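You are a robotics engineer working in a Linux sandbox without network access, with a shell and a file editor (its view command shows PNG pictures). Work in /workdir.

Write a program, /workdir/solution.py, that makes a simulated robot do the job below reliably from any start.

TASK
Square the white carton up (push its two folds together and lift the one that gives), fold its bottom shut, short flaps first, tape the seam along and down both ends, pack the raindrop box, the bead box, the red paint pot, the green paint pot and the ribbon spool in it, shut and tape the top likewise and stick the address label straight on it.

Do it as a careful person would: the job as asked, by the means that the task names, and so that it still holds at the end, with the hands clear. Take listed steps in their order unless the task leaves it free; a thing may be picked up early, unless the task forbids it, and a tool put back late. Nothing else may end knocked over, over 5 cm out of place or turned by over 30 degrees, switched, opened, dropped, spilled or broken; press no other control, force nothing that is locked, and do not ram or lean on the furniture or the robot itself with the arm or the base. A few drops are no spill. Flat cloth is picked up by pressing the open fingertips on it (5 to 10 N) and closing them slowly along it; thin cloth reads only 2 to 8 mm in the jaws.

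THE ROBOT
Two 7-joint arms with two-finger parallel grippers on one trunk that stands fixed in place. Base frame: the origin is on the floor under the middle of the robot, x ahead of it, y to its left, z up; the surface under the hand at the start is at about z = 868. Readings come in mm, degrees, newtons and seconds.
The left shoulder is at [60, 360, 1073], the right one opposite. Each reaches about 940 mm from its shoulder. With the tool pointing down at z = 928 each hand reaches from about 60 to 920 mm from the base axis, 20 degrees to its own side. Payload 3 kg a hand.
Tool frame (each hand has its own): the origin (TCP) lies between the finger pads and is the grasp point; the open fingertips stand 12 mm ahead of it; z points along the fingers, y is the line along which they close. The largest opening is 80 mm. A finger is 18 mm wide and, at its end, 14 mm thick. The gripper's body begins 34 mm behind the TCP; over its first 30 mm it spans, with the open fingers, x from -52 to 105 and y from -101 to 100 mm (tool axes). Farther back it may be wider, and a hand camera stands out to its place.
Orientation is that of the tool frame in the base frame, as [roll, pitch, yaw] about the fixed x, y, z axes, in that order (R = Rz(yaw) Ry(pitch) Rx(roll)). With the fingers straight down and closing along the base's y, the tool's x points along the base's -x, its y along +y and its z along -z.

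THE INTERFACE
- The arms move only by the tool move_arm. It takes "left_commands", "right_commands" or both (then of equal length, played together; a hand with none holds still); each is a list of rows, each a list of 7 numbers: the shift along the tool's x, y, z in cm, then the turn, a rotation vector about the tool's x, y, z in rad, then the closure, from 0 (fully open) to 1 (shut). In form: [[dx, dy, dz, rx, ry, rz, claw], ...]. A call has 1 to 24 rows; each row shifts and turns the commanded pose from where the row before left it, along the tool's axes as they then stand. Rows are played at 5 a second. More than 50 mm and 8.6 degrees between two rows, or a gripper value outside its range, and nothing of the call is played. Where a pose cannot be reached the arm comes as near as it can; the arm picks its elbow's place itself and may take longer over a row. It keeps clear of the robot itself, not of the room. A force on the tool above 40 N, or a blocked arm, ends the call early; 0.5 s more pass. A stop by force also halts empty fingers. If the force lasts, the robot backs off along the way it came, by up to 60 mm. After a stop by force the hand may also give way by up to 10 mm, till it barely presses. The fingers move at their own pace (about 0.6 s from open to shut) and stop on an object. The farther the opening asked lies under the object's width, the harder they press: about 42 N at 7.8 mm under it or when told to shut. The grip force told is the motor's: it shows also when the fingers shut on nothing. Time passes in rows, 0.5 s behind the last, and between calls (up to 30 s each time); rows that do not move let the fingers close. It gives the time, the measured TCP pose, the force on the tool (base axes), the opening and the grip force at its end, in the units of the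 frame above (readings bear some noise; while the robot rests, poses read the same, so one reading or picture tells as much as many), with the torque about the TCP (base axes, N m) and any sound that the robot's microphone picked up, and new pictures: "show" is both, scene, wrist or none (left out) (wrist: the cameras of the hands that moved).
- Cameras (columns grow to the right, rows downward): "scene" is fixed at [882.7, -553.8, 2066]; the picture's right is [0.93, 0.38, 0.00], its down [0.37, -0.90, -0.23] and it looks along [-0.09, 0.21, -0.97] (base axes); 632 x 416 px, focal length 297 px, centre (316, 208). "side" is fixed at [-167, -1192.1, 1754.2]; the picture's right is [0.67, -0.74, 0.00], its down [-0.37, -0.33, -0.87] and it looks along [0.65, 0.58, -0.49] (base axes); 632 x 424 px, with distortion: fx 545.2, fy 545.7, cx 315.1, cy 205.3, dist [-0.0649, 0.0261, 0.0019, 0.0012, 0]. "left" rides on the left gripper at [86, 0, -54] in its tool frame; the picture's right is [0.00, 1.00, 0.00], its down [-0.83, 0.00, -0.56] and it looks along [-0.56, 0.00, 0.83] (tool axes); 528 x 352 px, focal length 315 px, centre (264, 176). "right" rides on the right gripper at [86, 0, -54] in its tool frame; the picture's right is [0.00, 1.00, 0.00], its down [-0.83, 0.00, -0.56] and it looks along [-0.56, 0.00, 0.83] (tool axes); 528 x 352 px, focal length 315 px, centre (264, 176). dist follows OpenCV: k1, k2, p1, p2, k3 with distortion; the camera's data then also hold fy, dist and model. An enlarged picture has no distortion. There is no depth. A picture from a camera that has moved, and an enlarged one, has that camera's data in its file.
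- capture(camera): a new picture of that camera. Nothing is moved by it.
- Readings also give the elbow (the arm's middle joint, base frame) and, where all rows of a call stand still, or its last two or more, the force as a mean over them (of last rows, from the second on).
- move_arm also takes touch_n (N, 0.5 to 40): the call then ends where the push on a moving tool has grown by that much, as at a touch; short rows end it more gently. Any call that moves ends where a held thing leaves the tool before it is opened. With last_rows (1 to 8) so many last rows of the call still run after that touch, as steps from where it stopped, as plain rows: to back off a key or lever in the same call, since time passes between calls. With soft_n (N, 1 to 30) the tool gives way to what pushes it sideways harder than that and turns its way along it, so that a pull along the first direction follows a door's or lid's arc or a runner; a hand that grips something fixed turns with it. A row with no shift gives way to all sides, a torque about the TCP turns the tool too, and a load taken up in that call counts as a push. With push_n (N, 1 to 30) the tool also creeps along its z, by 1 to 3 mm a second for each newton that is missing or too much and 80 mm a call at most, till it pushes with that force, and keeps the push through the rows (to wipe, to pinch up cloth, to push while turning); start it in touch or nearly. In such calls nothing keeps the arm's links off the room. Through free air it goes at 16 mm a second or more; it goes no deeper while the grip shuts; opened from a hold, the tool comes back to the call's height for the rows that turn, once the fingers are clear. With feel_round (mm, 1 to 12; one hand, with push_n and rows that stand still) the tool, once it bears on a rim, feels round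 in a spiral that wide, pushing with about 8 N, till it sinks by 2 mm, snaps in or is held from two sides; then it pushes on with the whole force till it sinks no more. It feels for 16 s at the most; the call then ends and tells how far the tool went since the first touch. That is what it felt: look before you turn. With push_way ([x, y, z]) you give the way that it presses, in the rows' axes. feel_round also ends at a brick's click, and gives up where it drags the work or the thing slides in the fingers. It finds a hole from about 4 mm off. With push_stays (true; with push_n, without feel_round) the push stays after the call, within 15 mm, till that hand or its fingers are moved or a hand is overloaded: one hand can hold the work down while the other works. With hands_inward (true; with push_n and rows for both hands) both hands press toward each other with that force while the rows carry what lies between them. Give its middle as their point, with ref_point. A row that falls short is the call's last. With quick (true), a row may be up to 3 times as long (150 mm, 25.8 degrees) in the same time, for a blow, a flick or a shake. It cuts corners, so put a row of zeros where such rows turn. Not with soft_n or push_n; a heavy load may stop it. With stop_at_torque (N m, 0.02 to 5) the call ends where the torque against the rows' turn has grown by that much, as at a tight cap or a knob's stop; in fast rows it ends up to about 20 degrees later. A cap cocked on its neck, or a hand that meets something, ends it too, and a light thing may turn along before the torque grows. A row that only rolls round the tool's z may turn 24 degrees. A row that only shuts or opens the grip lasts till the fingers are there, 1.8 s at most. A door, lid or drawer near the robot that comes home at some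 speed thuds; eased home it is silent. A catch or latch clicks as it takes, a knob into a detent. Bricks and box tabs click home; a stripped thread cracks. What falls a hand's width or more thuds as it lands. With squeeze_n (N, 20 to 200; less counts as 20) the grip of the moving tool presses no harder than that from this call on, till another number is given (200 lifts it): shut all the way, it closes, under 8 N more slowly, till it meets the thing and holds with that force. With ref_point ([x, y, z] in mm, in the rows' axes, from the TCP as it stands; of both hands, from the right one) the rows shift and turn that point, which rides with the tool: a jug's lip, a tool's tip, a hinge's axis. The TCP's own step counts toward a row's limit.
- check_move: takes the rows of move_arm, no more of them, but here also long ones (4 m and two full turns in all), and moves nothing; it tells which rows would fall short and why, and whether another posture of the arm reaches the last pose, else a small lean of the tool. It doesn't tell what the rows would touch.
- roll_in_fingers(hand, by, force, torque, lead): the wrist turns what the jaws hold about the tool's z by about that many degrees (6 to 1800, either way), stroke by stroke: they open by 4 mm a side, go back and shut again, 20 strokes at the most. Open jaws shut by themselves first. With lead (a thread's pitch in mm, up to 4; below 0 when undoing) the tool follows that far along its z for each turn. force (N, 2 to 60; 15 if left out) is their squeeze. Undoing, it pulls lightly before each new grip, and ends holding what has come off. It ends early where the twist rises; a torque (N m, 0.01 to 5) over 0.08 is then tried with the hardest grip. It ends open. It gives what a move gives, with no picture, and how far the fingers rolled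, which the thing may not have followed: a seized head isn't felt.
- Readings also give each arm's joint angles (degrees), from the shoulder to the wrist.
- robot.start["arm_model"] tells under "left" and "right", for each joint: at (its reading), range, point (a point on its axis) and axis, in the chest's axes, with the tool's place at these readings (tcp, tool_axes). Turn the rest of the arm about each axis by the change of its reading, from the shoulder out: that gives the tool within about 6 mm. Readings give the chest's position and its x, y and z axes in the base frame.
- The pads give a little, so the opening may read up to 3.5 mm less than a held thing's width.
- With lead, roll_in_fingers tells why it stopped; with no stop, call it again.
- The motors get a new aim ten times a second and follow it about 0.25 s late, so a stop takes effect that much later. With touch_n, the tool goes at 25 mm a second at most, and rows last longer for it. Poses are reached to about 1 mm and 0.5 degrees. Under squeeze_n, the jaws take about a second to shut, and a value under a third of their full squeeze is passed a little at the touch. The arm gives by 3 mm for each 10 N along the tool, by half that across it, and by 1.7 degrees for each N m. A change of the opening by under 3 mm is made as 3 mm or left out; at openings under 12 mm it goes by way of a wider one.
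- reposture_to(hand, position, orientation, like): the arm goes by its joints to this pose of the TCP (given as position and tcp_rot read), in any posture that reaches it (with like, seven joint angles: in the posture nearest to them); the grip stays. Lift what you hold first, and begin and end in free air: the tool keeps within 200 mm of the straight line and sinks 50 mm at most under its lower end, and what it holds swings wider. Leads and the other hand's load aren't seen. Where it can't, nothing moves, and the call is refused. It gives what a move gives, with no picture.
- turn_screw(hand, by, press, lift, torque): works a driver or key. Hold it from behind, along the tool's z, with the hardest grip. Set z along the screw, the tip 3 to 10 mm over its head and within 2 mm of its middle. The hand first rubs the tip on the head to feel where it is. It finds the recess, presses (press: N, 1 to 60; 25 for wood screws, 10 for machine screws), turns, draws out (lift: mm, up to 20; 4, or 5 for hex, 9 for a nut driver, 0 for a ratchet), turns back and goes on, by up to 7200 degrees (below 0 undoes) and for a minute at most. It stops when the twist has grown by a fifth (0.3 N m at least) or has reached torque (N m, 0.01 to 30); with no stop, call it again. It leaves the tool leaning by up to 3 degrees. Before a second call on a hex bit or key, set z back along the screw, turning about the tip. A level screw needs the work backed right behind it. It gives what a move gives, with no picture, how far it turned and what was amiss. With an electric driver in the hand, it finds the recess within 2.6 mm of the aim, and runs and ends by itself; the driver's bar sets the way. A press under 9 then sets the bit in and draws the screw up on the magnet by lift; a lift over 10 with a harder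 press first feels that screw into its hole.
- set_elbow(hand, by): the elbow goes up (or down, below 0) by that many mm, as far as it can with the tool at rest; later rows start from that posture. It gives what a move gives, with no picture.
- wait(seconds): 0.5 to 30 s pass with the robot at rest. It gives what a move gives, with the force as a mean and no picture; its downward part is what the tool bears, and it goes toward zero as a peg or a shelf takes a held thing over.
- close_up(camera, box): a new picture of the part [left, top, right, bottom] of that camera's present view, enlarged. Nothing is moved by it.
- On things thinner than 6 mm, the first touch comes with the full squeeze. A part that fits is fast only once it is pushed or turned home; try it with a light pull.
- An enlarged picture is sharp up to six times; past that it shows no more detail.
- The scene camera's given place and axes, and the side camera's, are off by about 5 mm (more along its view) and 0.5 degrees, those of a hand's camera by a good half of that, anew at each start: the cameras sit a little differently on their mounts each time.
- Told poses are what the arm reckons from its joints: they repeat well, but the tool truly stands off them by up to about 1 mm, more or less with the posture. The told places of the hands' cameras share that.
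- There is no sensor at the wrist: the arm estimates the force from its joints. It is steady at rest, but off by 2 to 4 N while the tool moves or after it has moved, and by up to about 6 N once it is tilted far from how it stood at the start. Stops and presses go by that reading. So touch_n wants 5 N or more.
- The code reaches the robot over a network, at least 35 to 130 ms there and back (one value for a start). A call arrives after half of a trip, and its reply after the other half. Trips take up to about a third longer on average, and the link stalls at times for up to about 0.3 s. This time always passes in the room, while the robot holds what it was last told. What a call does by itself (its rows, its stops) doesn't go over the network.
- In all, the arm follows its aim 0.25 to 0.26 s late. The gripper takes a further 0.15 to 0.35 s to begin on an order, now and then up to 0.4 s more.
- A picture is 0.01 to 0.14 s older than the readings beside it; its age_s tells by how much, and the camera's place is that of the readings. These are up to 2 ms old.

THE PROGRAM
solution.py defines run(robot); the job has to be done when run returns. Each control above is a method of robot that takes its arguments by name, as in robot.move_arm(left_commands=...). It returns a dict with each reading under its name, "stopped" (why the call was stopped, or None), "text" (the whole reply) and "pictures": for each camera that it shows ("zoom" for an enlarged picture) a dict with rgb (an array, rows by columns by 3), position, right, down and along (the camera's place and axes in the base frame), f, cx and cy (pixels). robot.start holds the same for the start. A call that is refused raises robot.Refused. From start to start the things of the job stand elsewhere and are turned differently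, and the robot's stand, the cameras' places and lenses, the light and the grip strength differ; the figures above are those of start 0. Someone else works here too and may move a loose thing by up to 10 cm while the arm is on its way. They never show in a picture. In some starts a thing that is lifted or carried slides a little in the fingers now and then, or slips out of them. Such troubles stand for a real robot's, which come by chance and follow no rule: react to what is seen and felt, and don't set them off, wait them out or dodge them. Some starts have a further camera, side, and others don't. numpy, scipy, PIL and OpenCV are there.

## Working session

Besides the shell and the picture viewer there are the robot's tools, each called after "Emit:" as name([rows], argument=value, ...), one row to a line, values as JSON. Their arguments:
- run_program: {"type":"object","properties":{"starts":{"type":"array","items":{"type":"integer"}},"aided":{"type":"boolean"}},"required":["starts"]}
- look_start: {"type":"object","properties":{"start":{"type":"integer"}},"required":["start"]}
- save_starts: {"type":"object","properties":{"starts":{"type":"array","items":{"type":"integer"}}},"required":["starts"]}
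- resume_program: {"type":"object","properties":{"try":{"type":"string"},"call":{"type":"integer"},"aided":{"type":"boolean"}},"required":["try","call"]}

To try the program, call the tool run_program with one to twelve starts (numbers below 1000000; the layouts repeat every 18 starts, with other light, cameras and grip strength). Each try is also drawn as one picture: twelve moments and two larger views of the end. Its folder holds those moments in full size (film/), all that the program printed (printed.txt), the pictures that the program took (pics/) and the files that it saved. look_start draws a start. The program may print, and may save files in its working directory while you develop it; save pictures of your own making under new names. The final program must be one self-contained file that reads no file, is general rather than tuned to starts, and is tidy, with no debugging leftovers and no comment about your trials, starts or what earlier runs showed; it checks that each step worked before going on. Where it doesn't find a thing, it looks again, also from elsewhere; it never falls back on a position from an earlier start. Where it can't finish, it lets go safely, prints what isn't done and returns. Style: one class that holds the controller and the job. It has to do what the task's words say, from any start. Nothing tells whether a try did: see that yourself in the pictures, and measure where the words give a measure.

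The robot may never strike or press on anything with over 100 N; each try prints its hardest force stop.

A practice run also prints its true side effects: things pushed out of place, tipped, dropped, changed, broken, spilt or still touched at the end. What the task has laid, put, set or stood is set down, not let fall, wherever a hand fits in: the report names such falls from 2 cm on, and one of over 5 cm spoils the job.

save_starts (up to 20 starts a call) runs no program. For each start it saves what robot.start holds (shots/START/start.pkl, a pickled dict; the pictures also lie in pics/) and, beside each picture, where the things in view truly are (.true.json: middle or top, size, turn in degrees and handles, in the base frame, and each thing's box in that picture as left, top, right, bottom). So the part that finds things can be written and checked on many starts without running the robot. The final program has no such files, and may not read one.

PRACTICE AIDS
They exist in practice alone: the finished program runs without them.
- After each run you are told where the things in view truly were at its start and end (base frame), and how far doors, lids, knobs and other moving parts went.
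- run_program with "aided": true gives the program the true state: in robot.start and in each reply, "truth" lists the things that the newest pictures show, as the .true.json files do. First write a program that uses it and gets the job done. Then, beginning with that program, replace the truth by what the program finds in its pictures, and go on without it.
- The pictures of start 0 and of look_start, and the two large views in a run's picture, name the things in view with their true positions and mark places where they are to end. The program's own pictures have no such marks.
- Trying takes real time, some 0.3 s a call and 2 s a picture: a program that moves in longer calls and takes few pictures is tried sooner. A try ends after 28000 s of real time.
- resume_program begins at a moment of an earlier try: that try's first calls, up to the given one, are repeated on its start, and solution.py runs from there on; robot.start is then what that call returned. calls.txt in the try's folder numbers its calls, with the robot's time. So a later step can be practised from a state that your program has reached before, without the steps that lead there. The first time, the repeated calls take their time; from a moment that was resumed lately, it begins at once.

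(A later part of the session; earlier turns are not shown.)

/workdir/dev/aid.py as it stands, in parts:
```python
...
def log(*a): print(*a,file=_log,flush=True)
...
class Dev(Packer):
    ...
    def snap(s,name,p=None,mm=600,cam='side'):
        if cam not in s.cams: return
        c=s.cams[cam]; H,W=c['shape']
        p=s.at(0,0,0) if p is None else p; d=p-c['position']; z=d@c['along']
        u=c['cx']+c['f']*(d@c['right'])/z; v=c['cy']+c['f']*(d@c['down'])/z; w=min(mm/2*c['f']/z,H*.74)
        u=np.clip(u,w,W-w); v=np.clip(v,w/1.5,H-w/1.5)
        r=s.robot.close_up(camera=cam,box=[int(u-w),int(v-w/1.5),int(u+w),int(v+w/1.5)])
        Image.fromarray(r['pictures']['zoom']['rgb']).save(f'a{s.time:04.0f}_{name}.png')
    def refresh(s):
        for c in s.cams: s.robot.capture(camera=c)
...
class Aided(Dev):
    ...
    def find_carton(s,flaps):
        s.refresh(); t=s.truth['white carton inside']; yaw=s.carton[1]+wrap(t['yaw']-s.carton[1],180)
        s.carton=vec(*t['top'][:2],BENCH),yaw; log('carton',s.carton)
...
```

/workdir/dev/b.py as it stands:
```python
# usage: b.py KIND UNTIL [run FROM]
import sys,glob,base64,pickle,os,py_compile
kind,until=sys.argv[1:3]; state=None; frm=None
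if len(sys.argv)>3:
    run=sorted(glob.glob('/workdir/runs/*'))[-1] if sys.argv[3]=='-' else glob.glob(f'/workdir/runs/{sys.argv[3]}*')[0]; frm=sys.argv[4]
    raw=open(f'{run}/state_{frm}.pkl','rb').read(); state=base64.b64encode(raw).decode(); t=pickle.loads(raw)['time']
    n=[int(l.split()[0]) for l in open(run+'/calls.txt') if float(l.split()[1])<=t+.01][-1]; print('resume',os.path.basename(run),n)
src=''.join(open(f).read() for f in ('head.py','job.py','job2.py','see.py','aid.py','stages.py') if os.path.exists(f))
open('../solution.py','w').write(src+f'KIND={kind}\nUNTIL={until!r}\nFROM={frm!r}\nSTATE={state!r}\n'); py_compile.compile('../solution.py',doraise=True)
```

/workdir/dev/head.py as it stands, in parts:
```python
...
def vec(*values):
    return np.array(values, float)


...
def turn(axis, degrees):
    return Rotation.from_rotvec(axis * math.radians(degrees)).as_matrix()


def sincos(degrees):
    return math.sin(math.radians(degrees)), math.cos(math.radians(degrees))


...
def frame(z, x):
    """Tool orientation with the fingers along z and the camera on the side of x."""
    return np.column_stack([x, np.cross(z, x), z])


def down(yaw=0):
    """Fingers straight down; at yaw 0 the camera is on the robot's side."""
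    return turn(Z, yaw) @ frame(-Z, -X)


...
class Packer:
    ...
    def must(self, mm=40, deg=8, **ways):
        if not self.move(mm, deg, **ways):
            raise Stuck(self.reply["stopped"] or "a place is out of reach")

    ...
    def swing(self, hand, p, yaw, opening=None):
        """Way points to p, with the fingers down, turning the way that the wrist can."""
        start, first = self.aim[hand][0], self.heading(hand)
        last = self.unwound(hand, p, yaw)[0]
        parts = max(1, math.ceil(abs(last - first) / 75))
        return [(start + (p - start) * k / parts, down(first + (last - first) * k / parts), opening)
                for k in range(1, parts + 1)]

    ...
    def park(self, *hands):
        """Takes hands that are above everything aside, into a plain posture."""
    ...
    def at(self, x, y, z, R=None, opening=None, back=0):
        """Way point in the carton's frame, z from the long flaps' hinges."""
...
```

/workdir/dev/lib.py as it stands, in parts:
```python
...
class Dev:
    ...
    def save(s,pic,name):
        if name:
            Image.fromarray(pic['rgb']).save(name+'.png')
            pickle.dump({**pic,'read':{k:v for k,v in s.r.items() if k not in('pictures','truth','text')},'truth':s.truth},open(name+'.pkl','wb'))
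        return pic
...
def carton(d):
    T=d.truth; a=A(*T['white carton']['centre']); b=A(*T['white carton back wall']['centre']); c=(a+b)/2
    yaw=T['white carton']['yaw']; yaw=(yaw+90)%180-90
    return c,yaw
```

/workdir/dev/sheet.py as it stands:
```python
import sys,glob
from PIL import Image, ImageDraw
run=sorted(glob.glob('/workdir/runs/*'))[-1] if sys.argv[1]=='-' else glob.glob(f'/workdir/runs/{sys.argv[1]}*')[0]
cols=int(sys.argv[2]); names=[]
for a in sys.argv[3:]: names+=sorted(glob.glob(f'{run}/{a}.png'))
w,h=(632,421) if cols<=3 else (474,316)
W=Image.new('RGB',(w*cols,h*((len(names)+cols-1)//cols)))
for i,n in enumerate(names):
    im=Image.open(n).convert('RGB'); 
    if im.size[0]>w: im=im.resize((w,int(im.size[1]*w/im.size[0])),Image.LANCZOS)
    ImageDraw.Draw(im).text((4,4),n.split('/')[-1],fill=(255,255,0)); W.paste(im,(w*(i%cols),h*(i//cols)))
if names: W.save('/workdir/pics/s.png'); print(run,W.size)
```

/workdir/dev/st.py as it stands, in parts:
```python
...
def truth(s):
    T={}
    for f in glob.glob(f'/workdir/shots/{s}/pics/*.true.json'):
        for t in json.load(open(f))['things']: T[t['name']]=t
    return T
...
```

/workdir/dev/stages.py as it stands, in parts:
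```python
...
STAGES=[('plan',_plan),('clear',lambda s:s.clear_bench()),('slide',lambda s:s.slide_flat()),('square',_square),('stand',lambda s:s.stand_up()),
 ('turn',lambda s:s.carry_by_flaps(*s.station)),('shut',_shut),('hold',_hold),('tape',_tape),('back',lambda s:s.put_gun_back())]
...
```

View /workdir/pics/s.png

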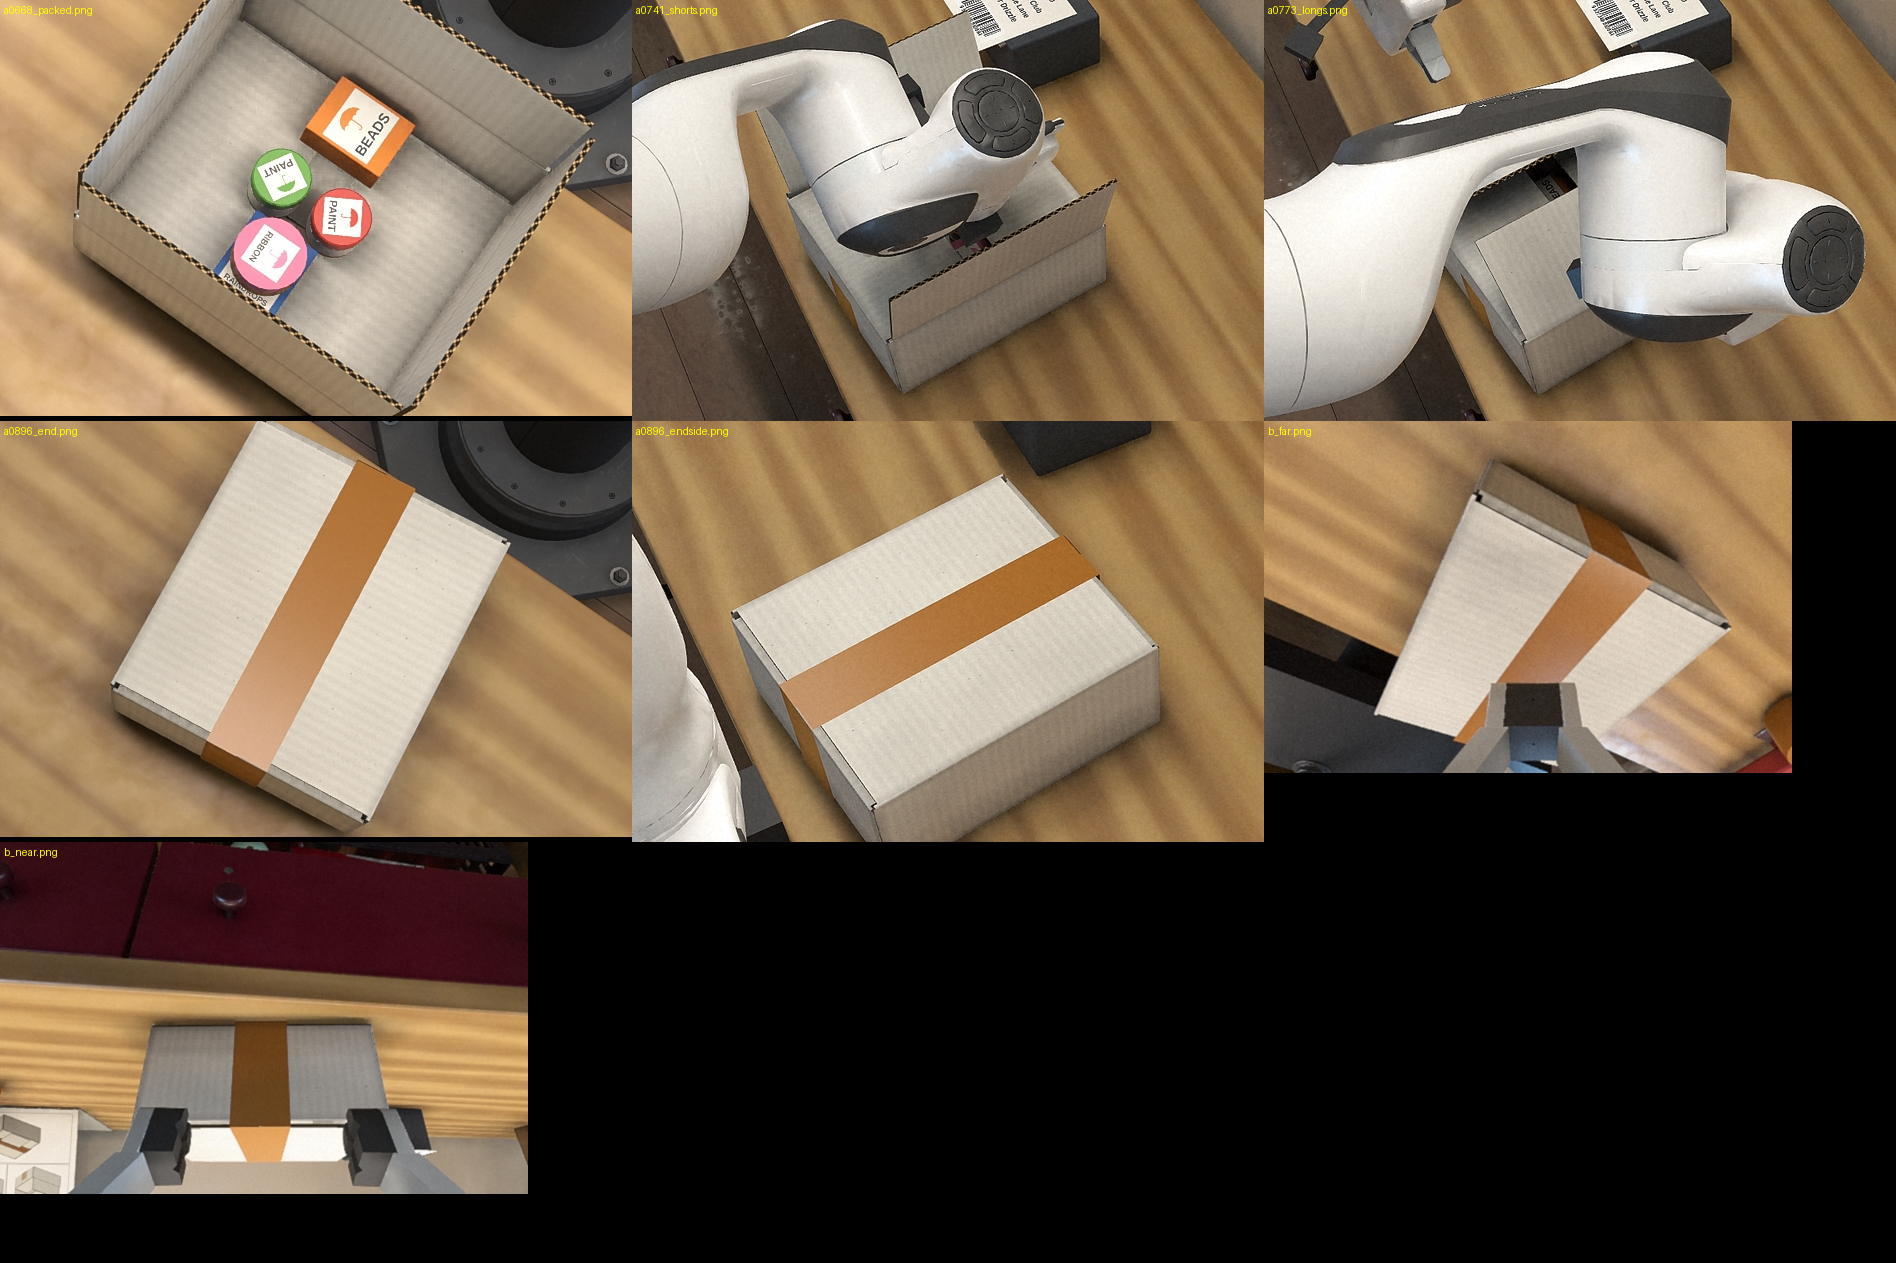

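```bash
cd /workdir/dev
cat >> stages.py <<'E'
def _card(s):
    s.must(right=s.swing('right',vec(600,-520,1180),0)); s.must(right=[(vec(640,-560,1130),turn(Y,-100)@down())])
    r=s.robot.close_up(camera='right',box=[0,0,528,352]); Image.fromarray(r['pictures']['zoom']['rgb']).save('b_card.png')
    r=s.robot.close_up(camera='right',box=[130,0,400,180]); Image.fromarray(r['pictures']['zoom']['rgb']).save('b_card2.png')
    s.must(right=[(vec(600,-520,1180),down())]); s.park('right')
STAGES.append(('card',_card))
E
python3 - <<'E'
import pickle
p='/workdir/runs/053_start13/state_end.pkl'; d=pickle.load(open(p,'rb')); d['next']='card'; pickle.dump(d,open(p,'wb'))
E
python3 b.py Aided card 053 end; ls /workdir/runs/029*; cat e19.py
```

```text
resume 053_start13 548
a0.pkl
a0.png
a1.pkl
a1.png
a2.pkl
a2.png
a3.pkl
a3.png
a4030.pkl
a4030.png
a4100.pkl
a4100.png
a5.pkl
a5.png
a6.pkl
a6.png
a7.pkl
a7.png
calls.txt
film
film.png
log.txt
pics
printed.txt
solution.py
def run(robot):
    d=Dev(robot); L=d.truth['address label']; log(L)
    M=rot(Z,L['yaw']+90); c=A(*L['centre']); e=c+M@A(-60,0,0)
    def H(p,t,w): R=M@frame(rot(Y,t)@X,x=-Y); return e+M@A(*p),R,1-w/80
    d.go('right',A(450,-400,1200))
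    d.path(left=[(A(520,200,1150),DOWN),H((-80,0,120),60,40),H((-50,0,40),38,40)]); d.joints('left')
    d.shot('left','a0')
    d.zoom_at('scene',e,300,'a1')
    d.path(left=[H((-20,0,2),38,40),H((4,0,4),38,40)],mm=8); d.say('at',['left'],0); d.shot('left','a2')
    d.path(left=[H((4,0,4),38,0)],rest=3); d.say('shut',['left'],0); d.shot('left','a3'); log(d.truth['address label'])
    for k in (10,30,60,100,140):
        d.path(left=[H((4-k,0,4+k*.4),38,0)],mm=8); d.say(f'pull{k}',['left'],0); log(d.truth['address label'])
        if k in(30,100): d.shot('left',f'a4{k:03d}')
    d.path(left=[H((-140,0,160),38,0)],mm=15); d.shot('left','a5'); log(d.truth['address label'])
    d.zoom_at('scene',d.cmd['left'][0],350,'a6')
    if 'side' in robot.start['pictures']: d.zoom_at('side',d.cmd['left'][0],400,'a7')
```

Emit:
resume_program(try="053_start13", call=548, aided=true)

```text
start 13: the program ran to its end; ended at 910 s after 10 calls; force stops 0; side effects: none; picture: runs/054_start13/film.png
truly, at the start (base frame, mm): white carton middle [660.0, -80.0, 870.0], turned -90.0 degrees; raindrop box middle [681.0, 88.0, 884.0], turned 57.0 degrees; white carton inside top [620.0, -80.0, 971.0], turned -90.0 degrees; bead box middle [653.0, 230.0, 885.0], turned -104.0 degrees; red paint pot middle [560.0, 86.0, 890.0], turned 61.0 degrees; green paint pot middle [641.0, 294.0, 890.0], turned 172.0 degrees; ribbon spool middle [526.0, 324.0, 881.0], turned 68.0 degrees; address label middle [808.0, 150.0, 943.0], turned -90.0 degrees; white carton back wall middle [660.0, -280.0, 881.0], turned to 178.0 degrees (shut 90.0, open 0.0); white carton back bottom flap middle [564.0, -280.0, 881.0], turned to 0.0 degrees (shut 90.0, open 0.0); white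 carton left wall middle [660.0, -65.0, 877.0], turned to 2.0 degrees (shut 90.0, open 0.0); white carton right wall middle [660.0, -295.0, 873.0], turned to 2.0 degrees (shut 90.0, open 0.0); white carton left bottom flap middle [568.0, -65.0, 877.0], turned to 0.0 degrees (shut 90.0, open 0.0); white carton front bottom flap middle [564.0, -80.0, 870.0], turned to 0.0 degrees (shut 90.0, open 0.0); white carton back top flap middle [756.0, -280.0, 881.0], turned to 0.0 degrees (shut 90.0, open 0.0); white carton left top flap middle [752.0, -65.0, 877.0], turned to 0.0 degrees (shut 90.0, open 0.0)
truly, at the end (base frame, mm): white carton middle [612.0, 12.0, 915.0], turned 7.0 degrees; raindrop box middle [631.0, -146.0, 891.0], turned 7.0 degrees; bead box middle [615.0, -18.0, 893.0], turned 97.0 degrees; red paint pot middle [647.0, -77.0, 898.0], turned -53.0 degrees; green paint pot middle [600.0, -84.0, 898.0], turned -113.0 degrees; ribbon spool middle [629.0, -132.0, 920.0], turned -82.0 degrees; address label middle [808.0, 150.0, 943.0], turned -90.0 degrees; white carton left top flap middle [559.0, -97.0, 957.0], turned to 90.0 degrees (shut 90.0, open 0.0); white carton back top flap middle [632.0, -140.0, 961.0], turned to 90.1 degrees (shut 90.0, open 0.0); white carton left wall middle [509.0, -104.0, 915.0], turned to 89.7 degrees (shut 90.0, open 0.0); white carton back wall middle [638.0, -191.0, 915.0], turned to 90.3 degrees (shut 90.0, open 0.0)
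truly, parts that move: white carton back wall turns from 90 (shut) to 0 (open) degrees: 178 at the start, 90.3 to 178 on the way, 90.3 at the end; white carton back bottom flap turns from 90 (shut) to 0 (open) degrees: 0 at the start, 0 to 90 on the way, 90 at the end; white carton left wall turns from 90 (shut) to 0 (open) degrees: 2 at the start, 2 to 89.7 on the way, 89.7 at the end; white carton right wall turns from 90 (shut) to 0 (open) degrees: 2 at the start, 2 to 89.7 on the way, 89.7 at the end; white carton left bottom flap turns from 90 (shut) to 0 (open) degrees: 0 at the start, 0 to 89.8 on the way, 89.8 at the end; white carton front bottom flap turns from 90 (shut) to 0 (open) degrees: 0 at the start, 0 to 90 on the way, 90 at the end; white carton back top flap turns from 90 (shut) to 0 (open) degrees: 0 at the start, -15.2 to 90.2 on the way, 90.1 at the end; white carton left top flap turns from 90 (shut) to 0 (open) degrees: 0 at the start, 0 to 103.1 on the way, 90 at the end
```

```bash
cd /workdir/dev; ./G - | cut -c1-150 | tail; python3 - <<'E'
from PIL import Image
import glob
r=sorted(glob.glob('/workdir/runs/*'))[-1]
ims=[Image.open(r+'/b_card.png'),Image.open(r+'/b_card2.png')]+[Image.open(f'/workdir/runs/029_start15/{n}.png') for n in ('a3','a7')]
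W=Image.new('RGB',(1264,842))
for i,m in enumerate(ims):
    if i<2: m=m.rotate(180)
    W.paste(m.convert('RGB').resize((632,421)),(632*(i%2),421*(i//2)))
W.save('/workdir/pics/s.png')
E
```

```text
== card t=896.1
900 _card R[600 -520 1180] F[-1 1 1] w52 | C[612 12 915] y7 t90 bb90 lw90 lb90 fb90 bt90 lt90 rt90 ft90 rb90
903 _card R[640 -560 1130] F[0 -1 -1] w52 
907 _card R[599 -521 1180] F[0 0 -1] w52 
910 _card.park R[400 -400 1230] F[-1 0 -1] w52 q[-7 -38 0 131 0 87 -6] 
== end t=909.6
```

View /workdir/pics/s.png

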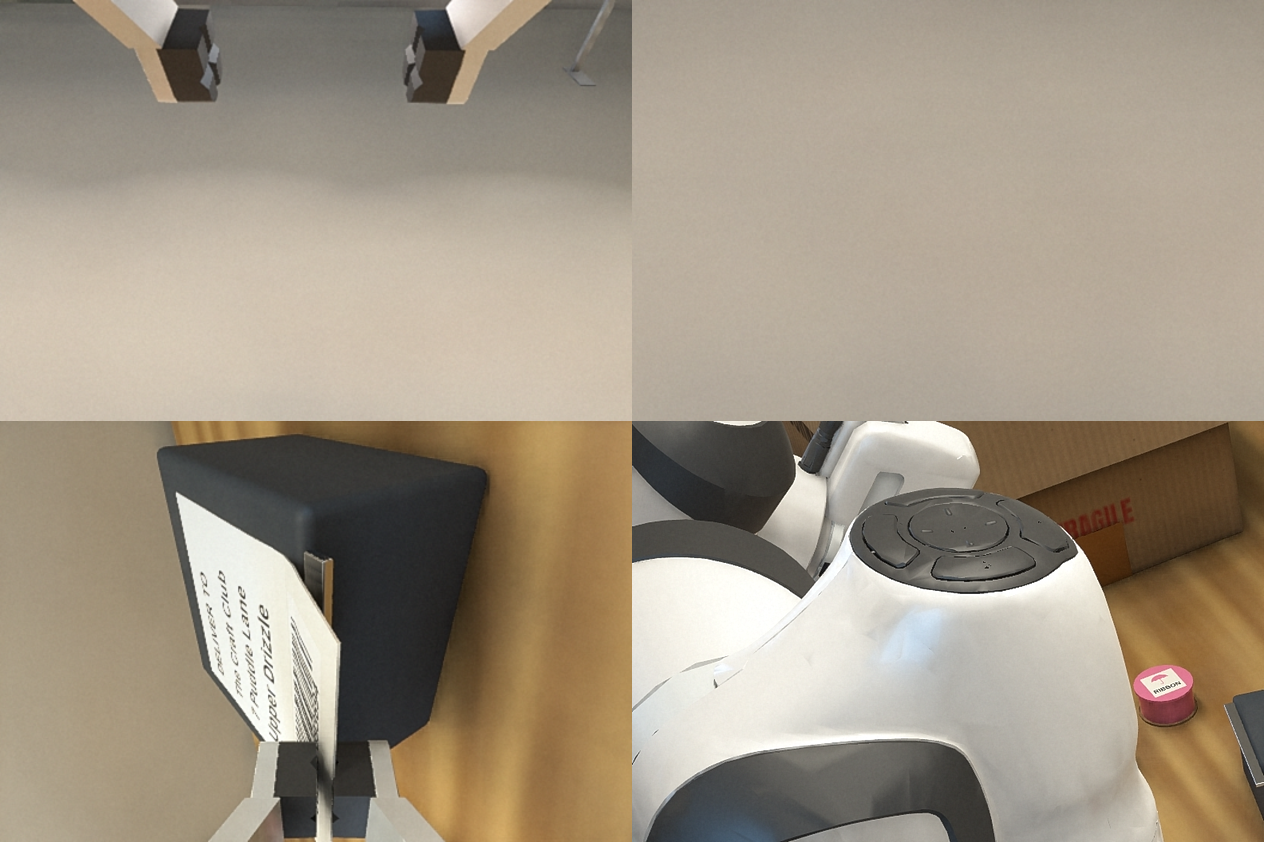

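```bash
cd /workdir/dev; python3 - <<'E'
s=open('stages.py').read()
s=s[:s.index('def _card')]
s+='''def _shot(s,cam,tag,box=None):
    r=s.robot.close_up(camera=cam,box=box or [0,0,528,352]); Image.fromarray(r['pictures']['zoom']['rgb']).save(f'b_{tag}.png')
def _card(s):
    s.must(right=s.swing('right',vec(600,-520,1180),0)); s.must(right=[(vec(660,-600,1090),turn(Y,-30)@down())])
    _shot(s,'right','card'); s.must(right=[(vec(600,-520,1180),down())]); s.park('right')
def _lab(s,tag):
    s.refresh(); t=s.truth['address label']; log(tag,{k:v for k,v in t.items() if k not in('name','box')},turn(Z,-s.carton[1])@(vec(*t['centre'])-s.at(0,0,0)))
def _peel(s):
    s.find_carton(90); c,yaw=s.label; M=turn(Z,yaw); e=c+M@vec(-60,0,0)
    def H(p,t,w): return e+M@vec(*p),M@frame(turn(Y,t)@X,-Y),w
    s.must(left=s.swing('left',e+M@vec(-90,0,160),yaw+90,40)+[H((-80,0,120),60,40),H((-50,0,40),38,40)])
    s.must(mm=8,left=[H((-20,0,2),38,40),H((4,0,4),38,40),H((8,0,20),38,40)]); _shot(s,'left','p1')
    s.must(left=[(None,None,0)]*5); _shot(s,'left','p2'); _lab(s,'shut')
    for p,t in (((14,0,40),38),((24,0,70),38),((24,0,100),38),((0,0,140),38)):
        s.must(mm=8,left=[H(p,t,0)]); _lab(s,str(p)); _shot(s,'left',f'p3_{p[2]:03d}')
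STAGES+=[('card',_card),('peel',_peel)]
'''
open('stages.py','w').write(s)
E
python3 b.py Aided peel 053 end
```

```text
resume 053_start13 548
```

Emit:
resume_program(try="053_start13", call=548, aided=true)

```text
start 13: the program ran to its end; ended at 927 s after 34 calls; force stops 0; side effects: order label is still touched; picture: runs/055_start13/film.png
truly, at the start (base frame, mm): white carton middle [660.0, -80.0, 870.0], turned -90.0 degrees; raindrop box middle [681.0, 88.0, 884.0], turned 57.0 degrees; white carton inside top [620.0, -80.0, 971.0], turned -90.0 degrees; bead box middle [653.0, 230.0, 885.0], turned -104.0 degrees; red paint pot middle [560.0, 86.0, 890.0], turned 61.0 degrees; green paint pot middle [641.0, 294.0, 890.0], turned 172.0 degrees; ribbon spool middle [526.0, 324.0, 881.0], turned 68.0 degrees; address label middle [808.0, 150.0, 943.0], turned -90.0 degrees; white carton back wall middle [660.0, -280.0, 881.0], turned to 178.0 degrees (shut 90.0, open 0.0); white carton back bottom flap middle [564.0, -280.0, 881.0], turned to 0.0 degrees (shut 90.0, open 0.0); white carton left wall middle [660.0, -65.0, 877.0], turned to 2.0 degrees (shut 90.0, open 0.0); white carton right wall middle [660.0, -295.0, 873.0], turned to 2.0 degrees (shut 90.0, open 0.0); white carton left bottom flap middle [568.0, -65.0, 877.0], turned to 0.0 degrees (shut 90.0, open 0.0); white carton front bottom flap middle [564.0, -80.0, 870.0], turned to 0.0 degrees (shut 90.0, open 0.0); white carton back top flap middle [756.0, -280.0, 881.0], turned to 0.0 degrees (shut 90.0, open 0.0); white carton left top flap middle [752.0, -65.0, 877.0], turned to 0.0 degrees (shut 90.0, open 0.0)
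truly, at the end (base frame, mm): white carton middle [612.0, 12.0, 915.0], turned 7.0 degrees; address label middle [786.0, 151.0, 1036.0], turned -90.0 degrees; label feeder middle [831.0, 150.0, 905.0], turned -90.0 degrees; white carton front top flap middle [618.0, -39.0, 961.0], turned to 90.2 degrees (shut 90.0, open 0.0); white carton right top flap middle [691.0, -82.0, 957.0], turned to 90.0 degrees (shut 90.0, open 0.0); white carton right wall middle [741.0, -75.0, 915.0], turned to 89.7 degrees (shut 90.0, open 0.0); white carton left top flap middle [559.0, -97.0, 957.0], turned to 90.0 degrees (shut 90.0, open 0.0); white carton back top flap middle [632.0, -140.0, 961.0], turned to 90.1 degrees (shut 90.0, open 0.0); white carton left wall middle [509.0, -104.0, 915.0], turned to 89.7 degrees (shut 90.0, open 0.0); white carton back wall middle [638.0, -191.0, 915.0], turned to 90.3 degrees (shut 90.0, open 0.0); third bench drawer middle [656.0, 58.0, 695.0], slid to 0.0 (shut 0.0, open 360.0)
truly, parts that move: white carton back wall turns from 90 (shut) to 0 (open) degrees: 178 at the start, 90.3 to 178 on the way, 90.3 at the end; white carton back bottom flap turns from 90 (shut) to 0 (open) degrees: 0 at the start, 0 to 0 on the way, 0 at the end; white carton left wall turns from 90 (shut) to 0 (open) degrees: 2 at the start, 2 to 89.7 on the way, 89.7 at the end; white carton right wall turns from 90 (shut) to 0 (open) degrees: 2 at the start, 2 to 89.7 on the way, 89.7 at the end; white carton left bottom flap turns from 90 (shut) to 0 (open) degrees: 0 at the start, 0 to 0 on the way, 0 at the end; white carton front bottom flap turns from 90 (shut) to 0 (open) degrees: 0 at the start, 0 to 0 on the way, 0 at the end; white carton back top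 flap turns from 90 (shut) to 0 (open) degrees: 0 at the start, 0 to 90.1 on the way, 90.1 at the end; white carton left top flap turns from 90 (shut) to 0 (open) degrees: 0 at the start, 0 to 90 on the way, 90 at the end
```

```bash
cd /workdir/dev; ./G - peel | cut -c1-190; python3 - <<'E'
from PIL import Image
import glob
r=sorted(glob.glob('/workdir/runs/*'))[-1]
W=Image.new('RGB',(1500,700))
W.paste(Image.open(r+'/b_card.png').rotate(180).resize((900,600)),(0,0))
for i,f in enumerate(sorted(glob.glob(r+'/b_p*.png'))):
    W.paste(Image.open(f).rotate(-90,expand=True).resize((200,300)),(900+200*(i%3),300*(i//3)))
W.crop((0,0,1500,600)).save('/workdir/pics/s.png')
E
```

```text
== peel t=906.4
carton (array([626., -89., 868.]), np.float64(6.0))
912 _peel L[697 151 982] F[1 1 0] w40 | C[612 12 915] y7 t90 bb90 lw90 lb90 fb90 bt90 lt90 rt90 ft90 rb90
915 _peel L[756 151 962] F[1 0 -2] w40 
918 _peel L[756 150 967] F[1 -1 7] w0 
shut {'centre': [812.0, 150.0, 955.0], 'size': [92.0, 120.0, 0.0], 'yaw': -90.0, 'tilt': 0, 'foot_top_z': [943.0, 966.0]} [210. 218.2 -6.8]
920 _peel L[761 151 981] F[2 -2 -2] w0 
(14, 0, 40) {'centre': [816.0, 151.0, 962.0], 'size': [92.0, 120.0, 0.0], 'yaw': -90.0, 'tilt': 17, 'foot_top_z': [943.0, 981.0]} [214. 218.8 0.2]
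922 _peel L[770 151 1011] F[0 1 -1] w0 
(24, 0, 70) {'centre': [820.0, 151.0, 977.0], 'size': [92.0, 120.0, 0.0], 'yaw': -90.0, 'tilt': 35, 'foot_top_z': [943.0, 1011.0]} [218. 218.4 15.2]
924 _peel L[772 152 1041] F[0 0 0] w0 
(24, 0, 100) {'centre': [811.0, 152.0, 996.0], 'size': [92.0, 120.0, 0.0], 'yaw': -90.0, 'tilt': 51, 'foot_top_z': [951.0, 1040.0]} [209.2 220.3 34.2]
926 _peel L[747 152 1081] F[0 0 -2] w0 
(0, 0, 140) {'centre': [786.0, 152.0, 1036.0], 'size': [92.0, 120.0, 0.0], 'yaw': -90.0, 'tilt': 51, 'foot_top_z': [992.0, 1081.0]} [184.3 223. 74.2]
== end t=926.4
```

View /workdir/pics/s.png

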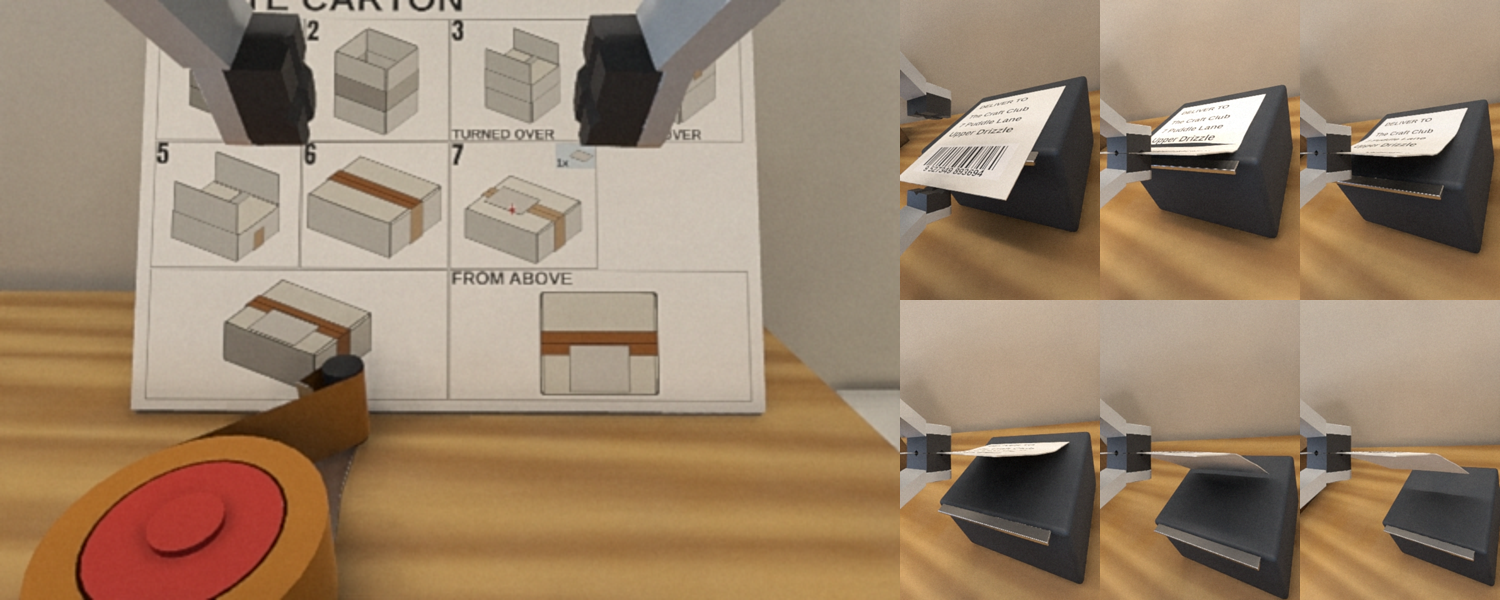

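```bash
cd /workdir/dev
python3 - <<'E'
s=open('stages.py').read()
s=s[:s.index('def _peel')]
s+='''def _peel(s):
    s.find_carton(90); c,yaw=s.label; M=turn(Z,yaw); e=c+M@vec(-60,0,0)
    def H(p,t,w): return e+M@vec(*p),M@frame(turn(Y,t)@X,Y),w
    s.must(left=s.swing('left',e+M@vec(-90,0,160),yaw-90,40)+[H((-80,0,120),60,40),H((-50,0,40),38,40)])
    s.must(mm=6,left=[H((-20,0,2),38,40),H((4,0,4),38,40),H((8,0,18),38,30),H((12,0,22),38,14)]); _shot(s,'left','p1')
    s.must(left=[(None,None,0)]*5); _shot(s,'left','p2'); _lab(s,'shut')
    s.must(mm=8,left=[H(p,38,0) for p in ((16,0,40),(26,0,70),(30,0,100),(10,0,140))]); _lab(s,'up')
def _lay(s):
    def H(x,z,t=45,w=0):
        sn,c=sincos(t); return s.at(x-35*c,51,z+35*sn+1.8,frame(turn(Y,t)@X,Y),w)
    s.must(left=[H(20,110)]); s.must(mm=10,left=[H(20,74)]); _lab(s,'over'); s.snap('over',None,400)
    for a in (60,50,40,30,20,10,3,0,-1,-2):
        sn,c=sincos(a); s.must(mm=6,left=[H(60-80*c,80*sn)]); _lab(s,f'a{a}')
        if a in(30,0): s.snap(f'a{a}',None,400)
    s.must(left=[(None,None,12)]*4); _lab(s,'open'); s.snap('open',None,400)
    p=s.aim['left'][0]
    for k in (5,12,25,50):
        s.must(mm=5,left=[(p+turn(Z,s.carton[1])@vec(-k*.8,0,k*.4),)]); _lab(s,f'back{k}')
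    s.snap('back',None,400)
STAGES+=[('peel',_peel),('lay',_lay)]
'''
s=s.replace("log(tag,{k:v for k,v in t.items() if k not in('name','box')},","log(tag,t['yaw'],t['tilt'],t['foot_top_z'],")
open('stages.py','w').write(s)
import pickle
p='/workdir/runs/053_start13/state_end.pkl'; d=pickle.load(open(p,'rb')); d['next']='peel'; pickle.dump(d,open(p,'wb'))
E
python3 b.py Aided lay 053 end
```

```text
resume 053_start13 548
```

Emit:
resume_program(try="053_start13", call=548, aided=true)

```text
start 13: the program ran to its end; ended at 944 s after 69 calls; force stops 0; side effects: none; picture: runs/056_start13/film.png
truly, at the start (base frame, mm): white carton middle [660.0, -80.0, 870.0], turned -90.0 degrees; raindrop box middle [681.0, 88.0, 884.0], turned 57.0 degrees; white carton inside top [620.0, -80.0, 971.0], turned -90.0 degrees; bead box middle [653.0, 230.0, 885.0], turned -104.0 degrees; red paint pot middle [560.0, 86.0, 890.0], turned 61.0 degrees; green paint pot middle [641.0, 294.0, 890.0], turned 172.0 degrees; ribbon spool middle [526.0, 324.0, 881.0], turned 68.0 degrees; address label middle [808.0, 150.0, 943.0], turned -90.0 degrees; white carton back wall middle [660.0, -280.0, 881.0], turned to 178.0 degrees (shut 90.0, open 0.0); white carton back bottom flap middle [564.0, -280.0, 881.0], turned to 0.0 degrees (shut 90.0, open 0.0); white carton left wall middle [660.0, -65.0, 877.0], turned to 2.0 degrees (shut 90.0, open 0.0); white carton right wall middle [660.0, -295.0, 873.0], turned to 2.0 degrees (shut 90.0, open 0.0); white carton left bottom flap middle [568.0, -65.0, 877.0], turned to 0.0 degrees (shut 90.0, open 0.0); white carton front bottom flap middle [564.0, -80.0, 870.0], turned to 0.0 degrees (shut 90.0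, open 0.0); white carton back top flap middle [756.0, -280.0, 881.0], turned to 0.0 degrees (shut 90.0, open 0.0); white carton left top flap middle [752.0, -65.0, 877.0], turned to 0.0 degrees (shut 90.0, open 0.0)
truly, at the end (base frame, mm): white carton middle [613.0, 12.0, 915.0], turned 7.0 degrees; address label middle [627.0, -38.0, 963.0], turned -84.0 degrees; white carton left top flap middle [560.0, -97.0, 957.0], turned to 89.9 degrees (shut 90.0, open 0.0); white carton front top flap middle [619.0, -38.0, 961.0], turned to 90.1 degrees (shut 90.0, open 0.0); white carton left wall middle [510.0, -104.0, 915.0], turned to 89.7 degrees (shut 90.0, open 0.0); white carton back top flap middle [633.0, -140.0, 961.0], turned to 89.9 degrees (shut 90.0, open 0.0); white carton right top flap middle [692.0, -81.0, 957.0], turned to 89.9 degrees (shut 90.0, open 0.0); white carton back bottom flap middle [633.0, -140.0, 870.0], turned to 90.0 degrees (shut 90.0, open 0.0); white carton back wall middle [639.0, -190.0, 915.0], turned to 90.3 degrees (shut 90.0, open 0.0); white carton right wall middle [742.0, -74.0, 915.0], turned to 89.7 degrees (shut 90.0, open 0.0); third bench drawer middle [656.0, 58.0, 695.0], slid to 0.0 (shut 0.0, open 360.0); label feeder middle [831.0, 150.0, 905.0], turned -90.0 degrees
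truly, parts that move: white carton back wall turns from 90 (shut) to 0 (open) degrees: 178 at the start, 90.3 to 178 on the way, 90.3 at the end; white carton back bottom flap turns from 90 (shut) to 0 (open) degrees: 0 at the start, 0 to 90 on the way, 90 at the end; white carton left wall turns from 90 (shut) to 0 (open) degrees: 2 at the start, 2 to 89.7 on the way, 89.7 at the end; white carton right wall turns from 90 (shut) to 0 (open) degrees: 2 at the start, 2 to 89.7 on the way, 89.7 at the end; white carton left bottom flap turns from 90 (shut) to 0 (open) degrees: 0 at the start, 0 to 0 on the way, 0 at the end; white carton front bottom flap turns from 90 (shut) to 0 (open) degrees: 0 at the start, 0 to 0 on the way, 0 at the end; white carton back top flap turns from 90 (shut) to 0 (open) degrees: 0 at the start, 0 to 90.1 on the way, 89.9 at the end; white carton left top flap turns from 90 (shut) to 0 (open) degrees: 0 at the start, 0 to 90 on the way, 89.9 at the end
```

```bash
cd /workdir/dev; ./G - peel | cut -c1-100; python3 sheet.py - 3 'a*' 
```

```text
== peel t=896.1
carton (array([626., -89., 868.]), np.float64(6.0))
903 _peel L[696 152 982] F[0 0 0] w40 | C[612 12 915] y7 t90 bb90 lw90 lb90 fb90 bt90 lt90 rt90 ft90
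908 _peel L[758 152 963] F[1 0 -1] w14 
910 _peel L[760 152 967] F[4 0 4] w1 
shut -90.0 0 [943.0, 964.0] [216.9 217.5 -7.8]
914 _peel L[756 151 1080] F[2 1 -2] w0 
up -90.0 51 [989.0, 1078.0] [196.9 218.6 71.2]
== lay t=914.4
917 _lay L[616 -37 1096] F[1 0 0] w0 
919 _lay L[615 -37 1059] F[0 0 0] w0 
over -84.0 54 [962.0, 1056.0] [33.5 50.8 47.2]
921 _lay L[615 -37 1055] F[0 0 -1] w0 
a60 -84.0 50 [962.0, 1052.0] [35.4 49.6 45.2]
922 _lay L[604 -39 1048] F[0 0 0] w0 
a50 -84.0 44 [962.0, 1044.0] [29.4 50.2 41.2]
924 _lay L[593 -40 1038] F[1 0 0] w0 
a40 -84.0 38 [962.0, 1035.0] [22.3 49.9 37.2]
925 _lay L[585 -40 1026] F[1 0 0] w0 
a30 -84.0 30 [962.0, 1023.0] [17.4 50.5 31.2]
927 _lay L[579 -41 1012] F[1 0 0] w0 
a20 -84.0 22 [963.0, 1010.0] [13.3 49.9 24.2]
929 _lay L[576 -42 1000] F[0 0 0] w0 
a10 -84.0 8 [963.0, 997.0] [11.3 50.1 18.2]
930 _lay L[575 -41 993] F[-1 2 6] w0 
a3 -84.0 0 [963.0, 990.0] [10.3 50.2 14.2]
931 _lay L[573 -41 992] F[-4 1 10] w1 
a0 -84.0 0 [963.0, 989.0] [10.3 50.2 14.2]
933 _lay L[573 -42 991] F[-5 2 11] w1 | C[613 12 915] y7 t90 bb90 lw90 lb90 fb90 bt90 lt90 rt90 ft90
a-1 -84.0 0 [963.0, 987.0] [10.3 50.2 13.2]
934 _lay L[573 -42 989] F[-3 0 9] w2 | C[614 12 915] y7 t90 bb90 lw90 lb90 fb90 bt90 lt90 rt90 ft90 
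a-2 -84.0 0 [963.0, 985.0] [10.3 50.2 12.2]
937 _lay L[576 -42 993] F[0 0 -1] w12 | C[613 12 915] y7 t90 bb90 lw90 lb90 fb90 bt90 lt90 rt90 ft90
open -84.0 0 [963.0, 986.0] [10.3 50.2 12.2]
938 _lay L[571 -42 986] F[0 0 1] w12 
back5 -84.0 0 [963.0, 978.0] [8.3 50.4 8.2]
940 _lay L[566 -42 988] F[1 0 -2] w12 
back12 -84.0 0 [963.0, 975.0] [7.3 50.5 7.2]
941 _lay L[555 -44 993] F[1 0 -3] w12 
back25 -84.0 0 [963.0, 964.0] [6.3 50.6 1.2]
943 _lay L[535 -46 1003] F[2 -1 -2] w12 
back50 -84.0 0 [963.0, 964.0] [6.3 50.6 1.2]
== end t=943.3
/workdir/runs/056_start13 (1896, 842)
```

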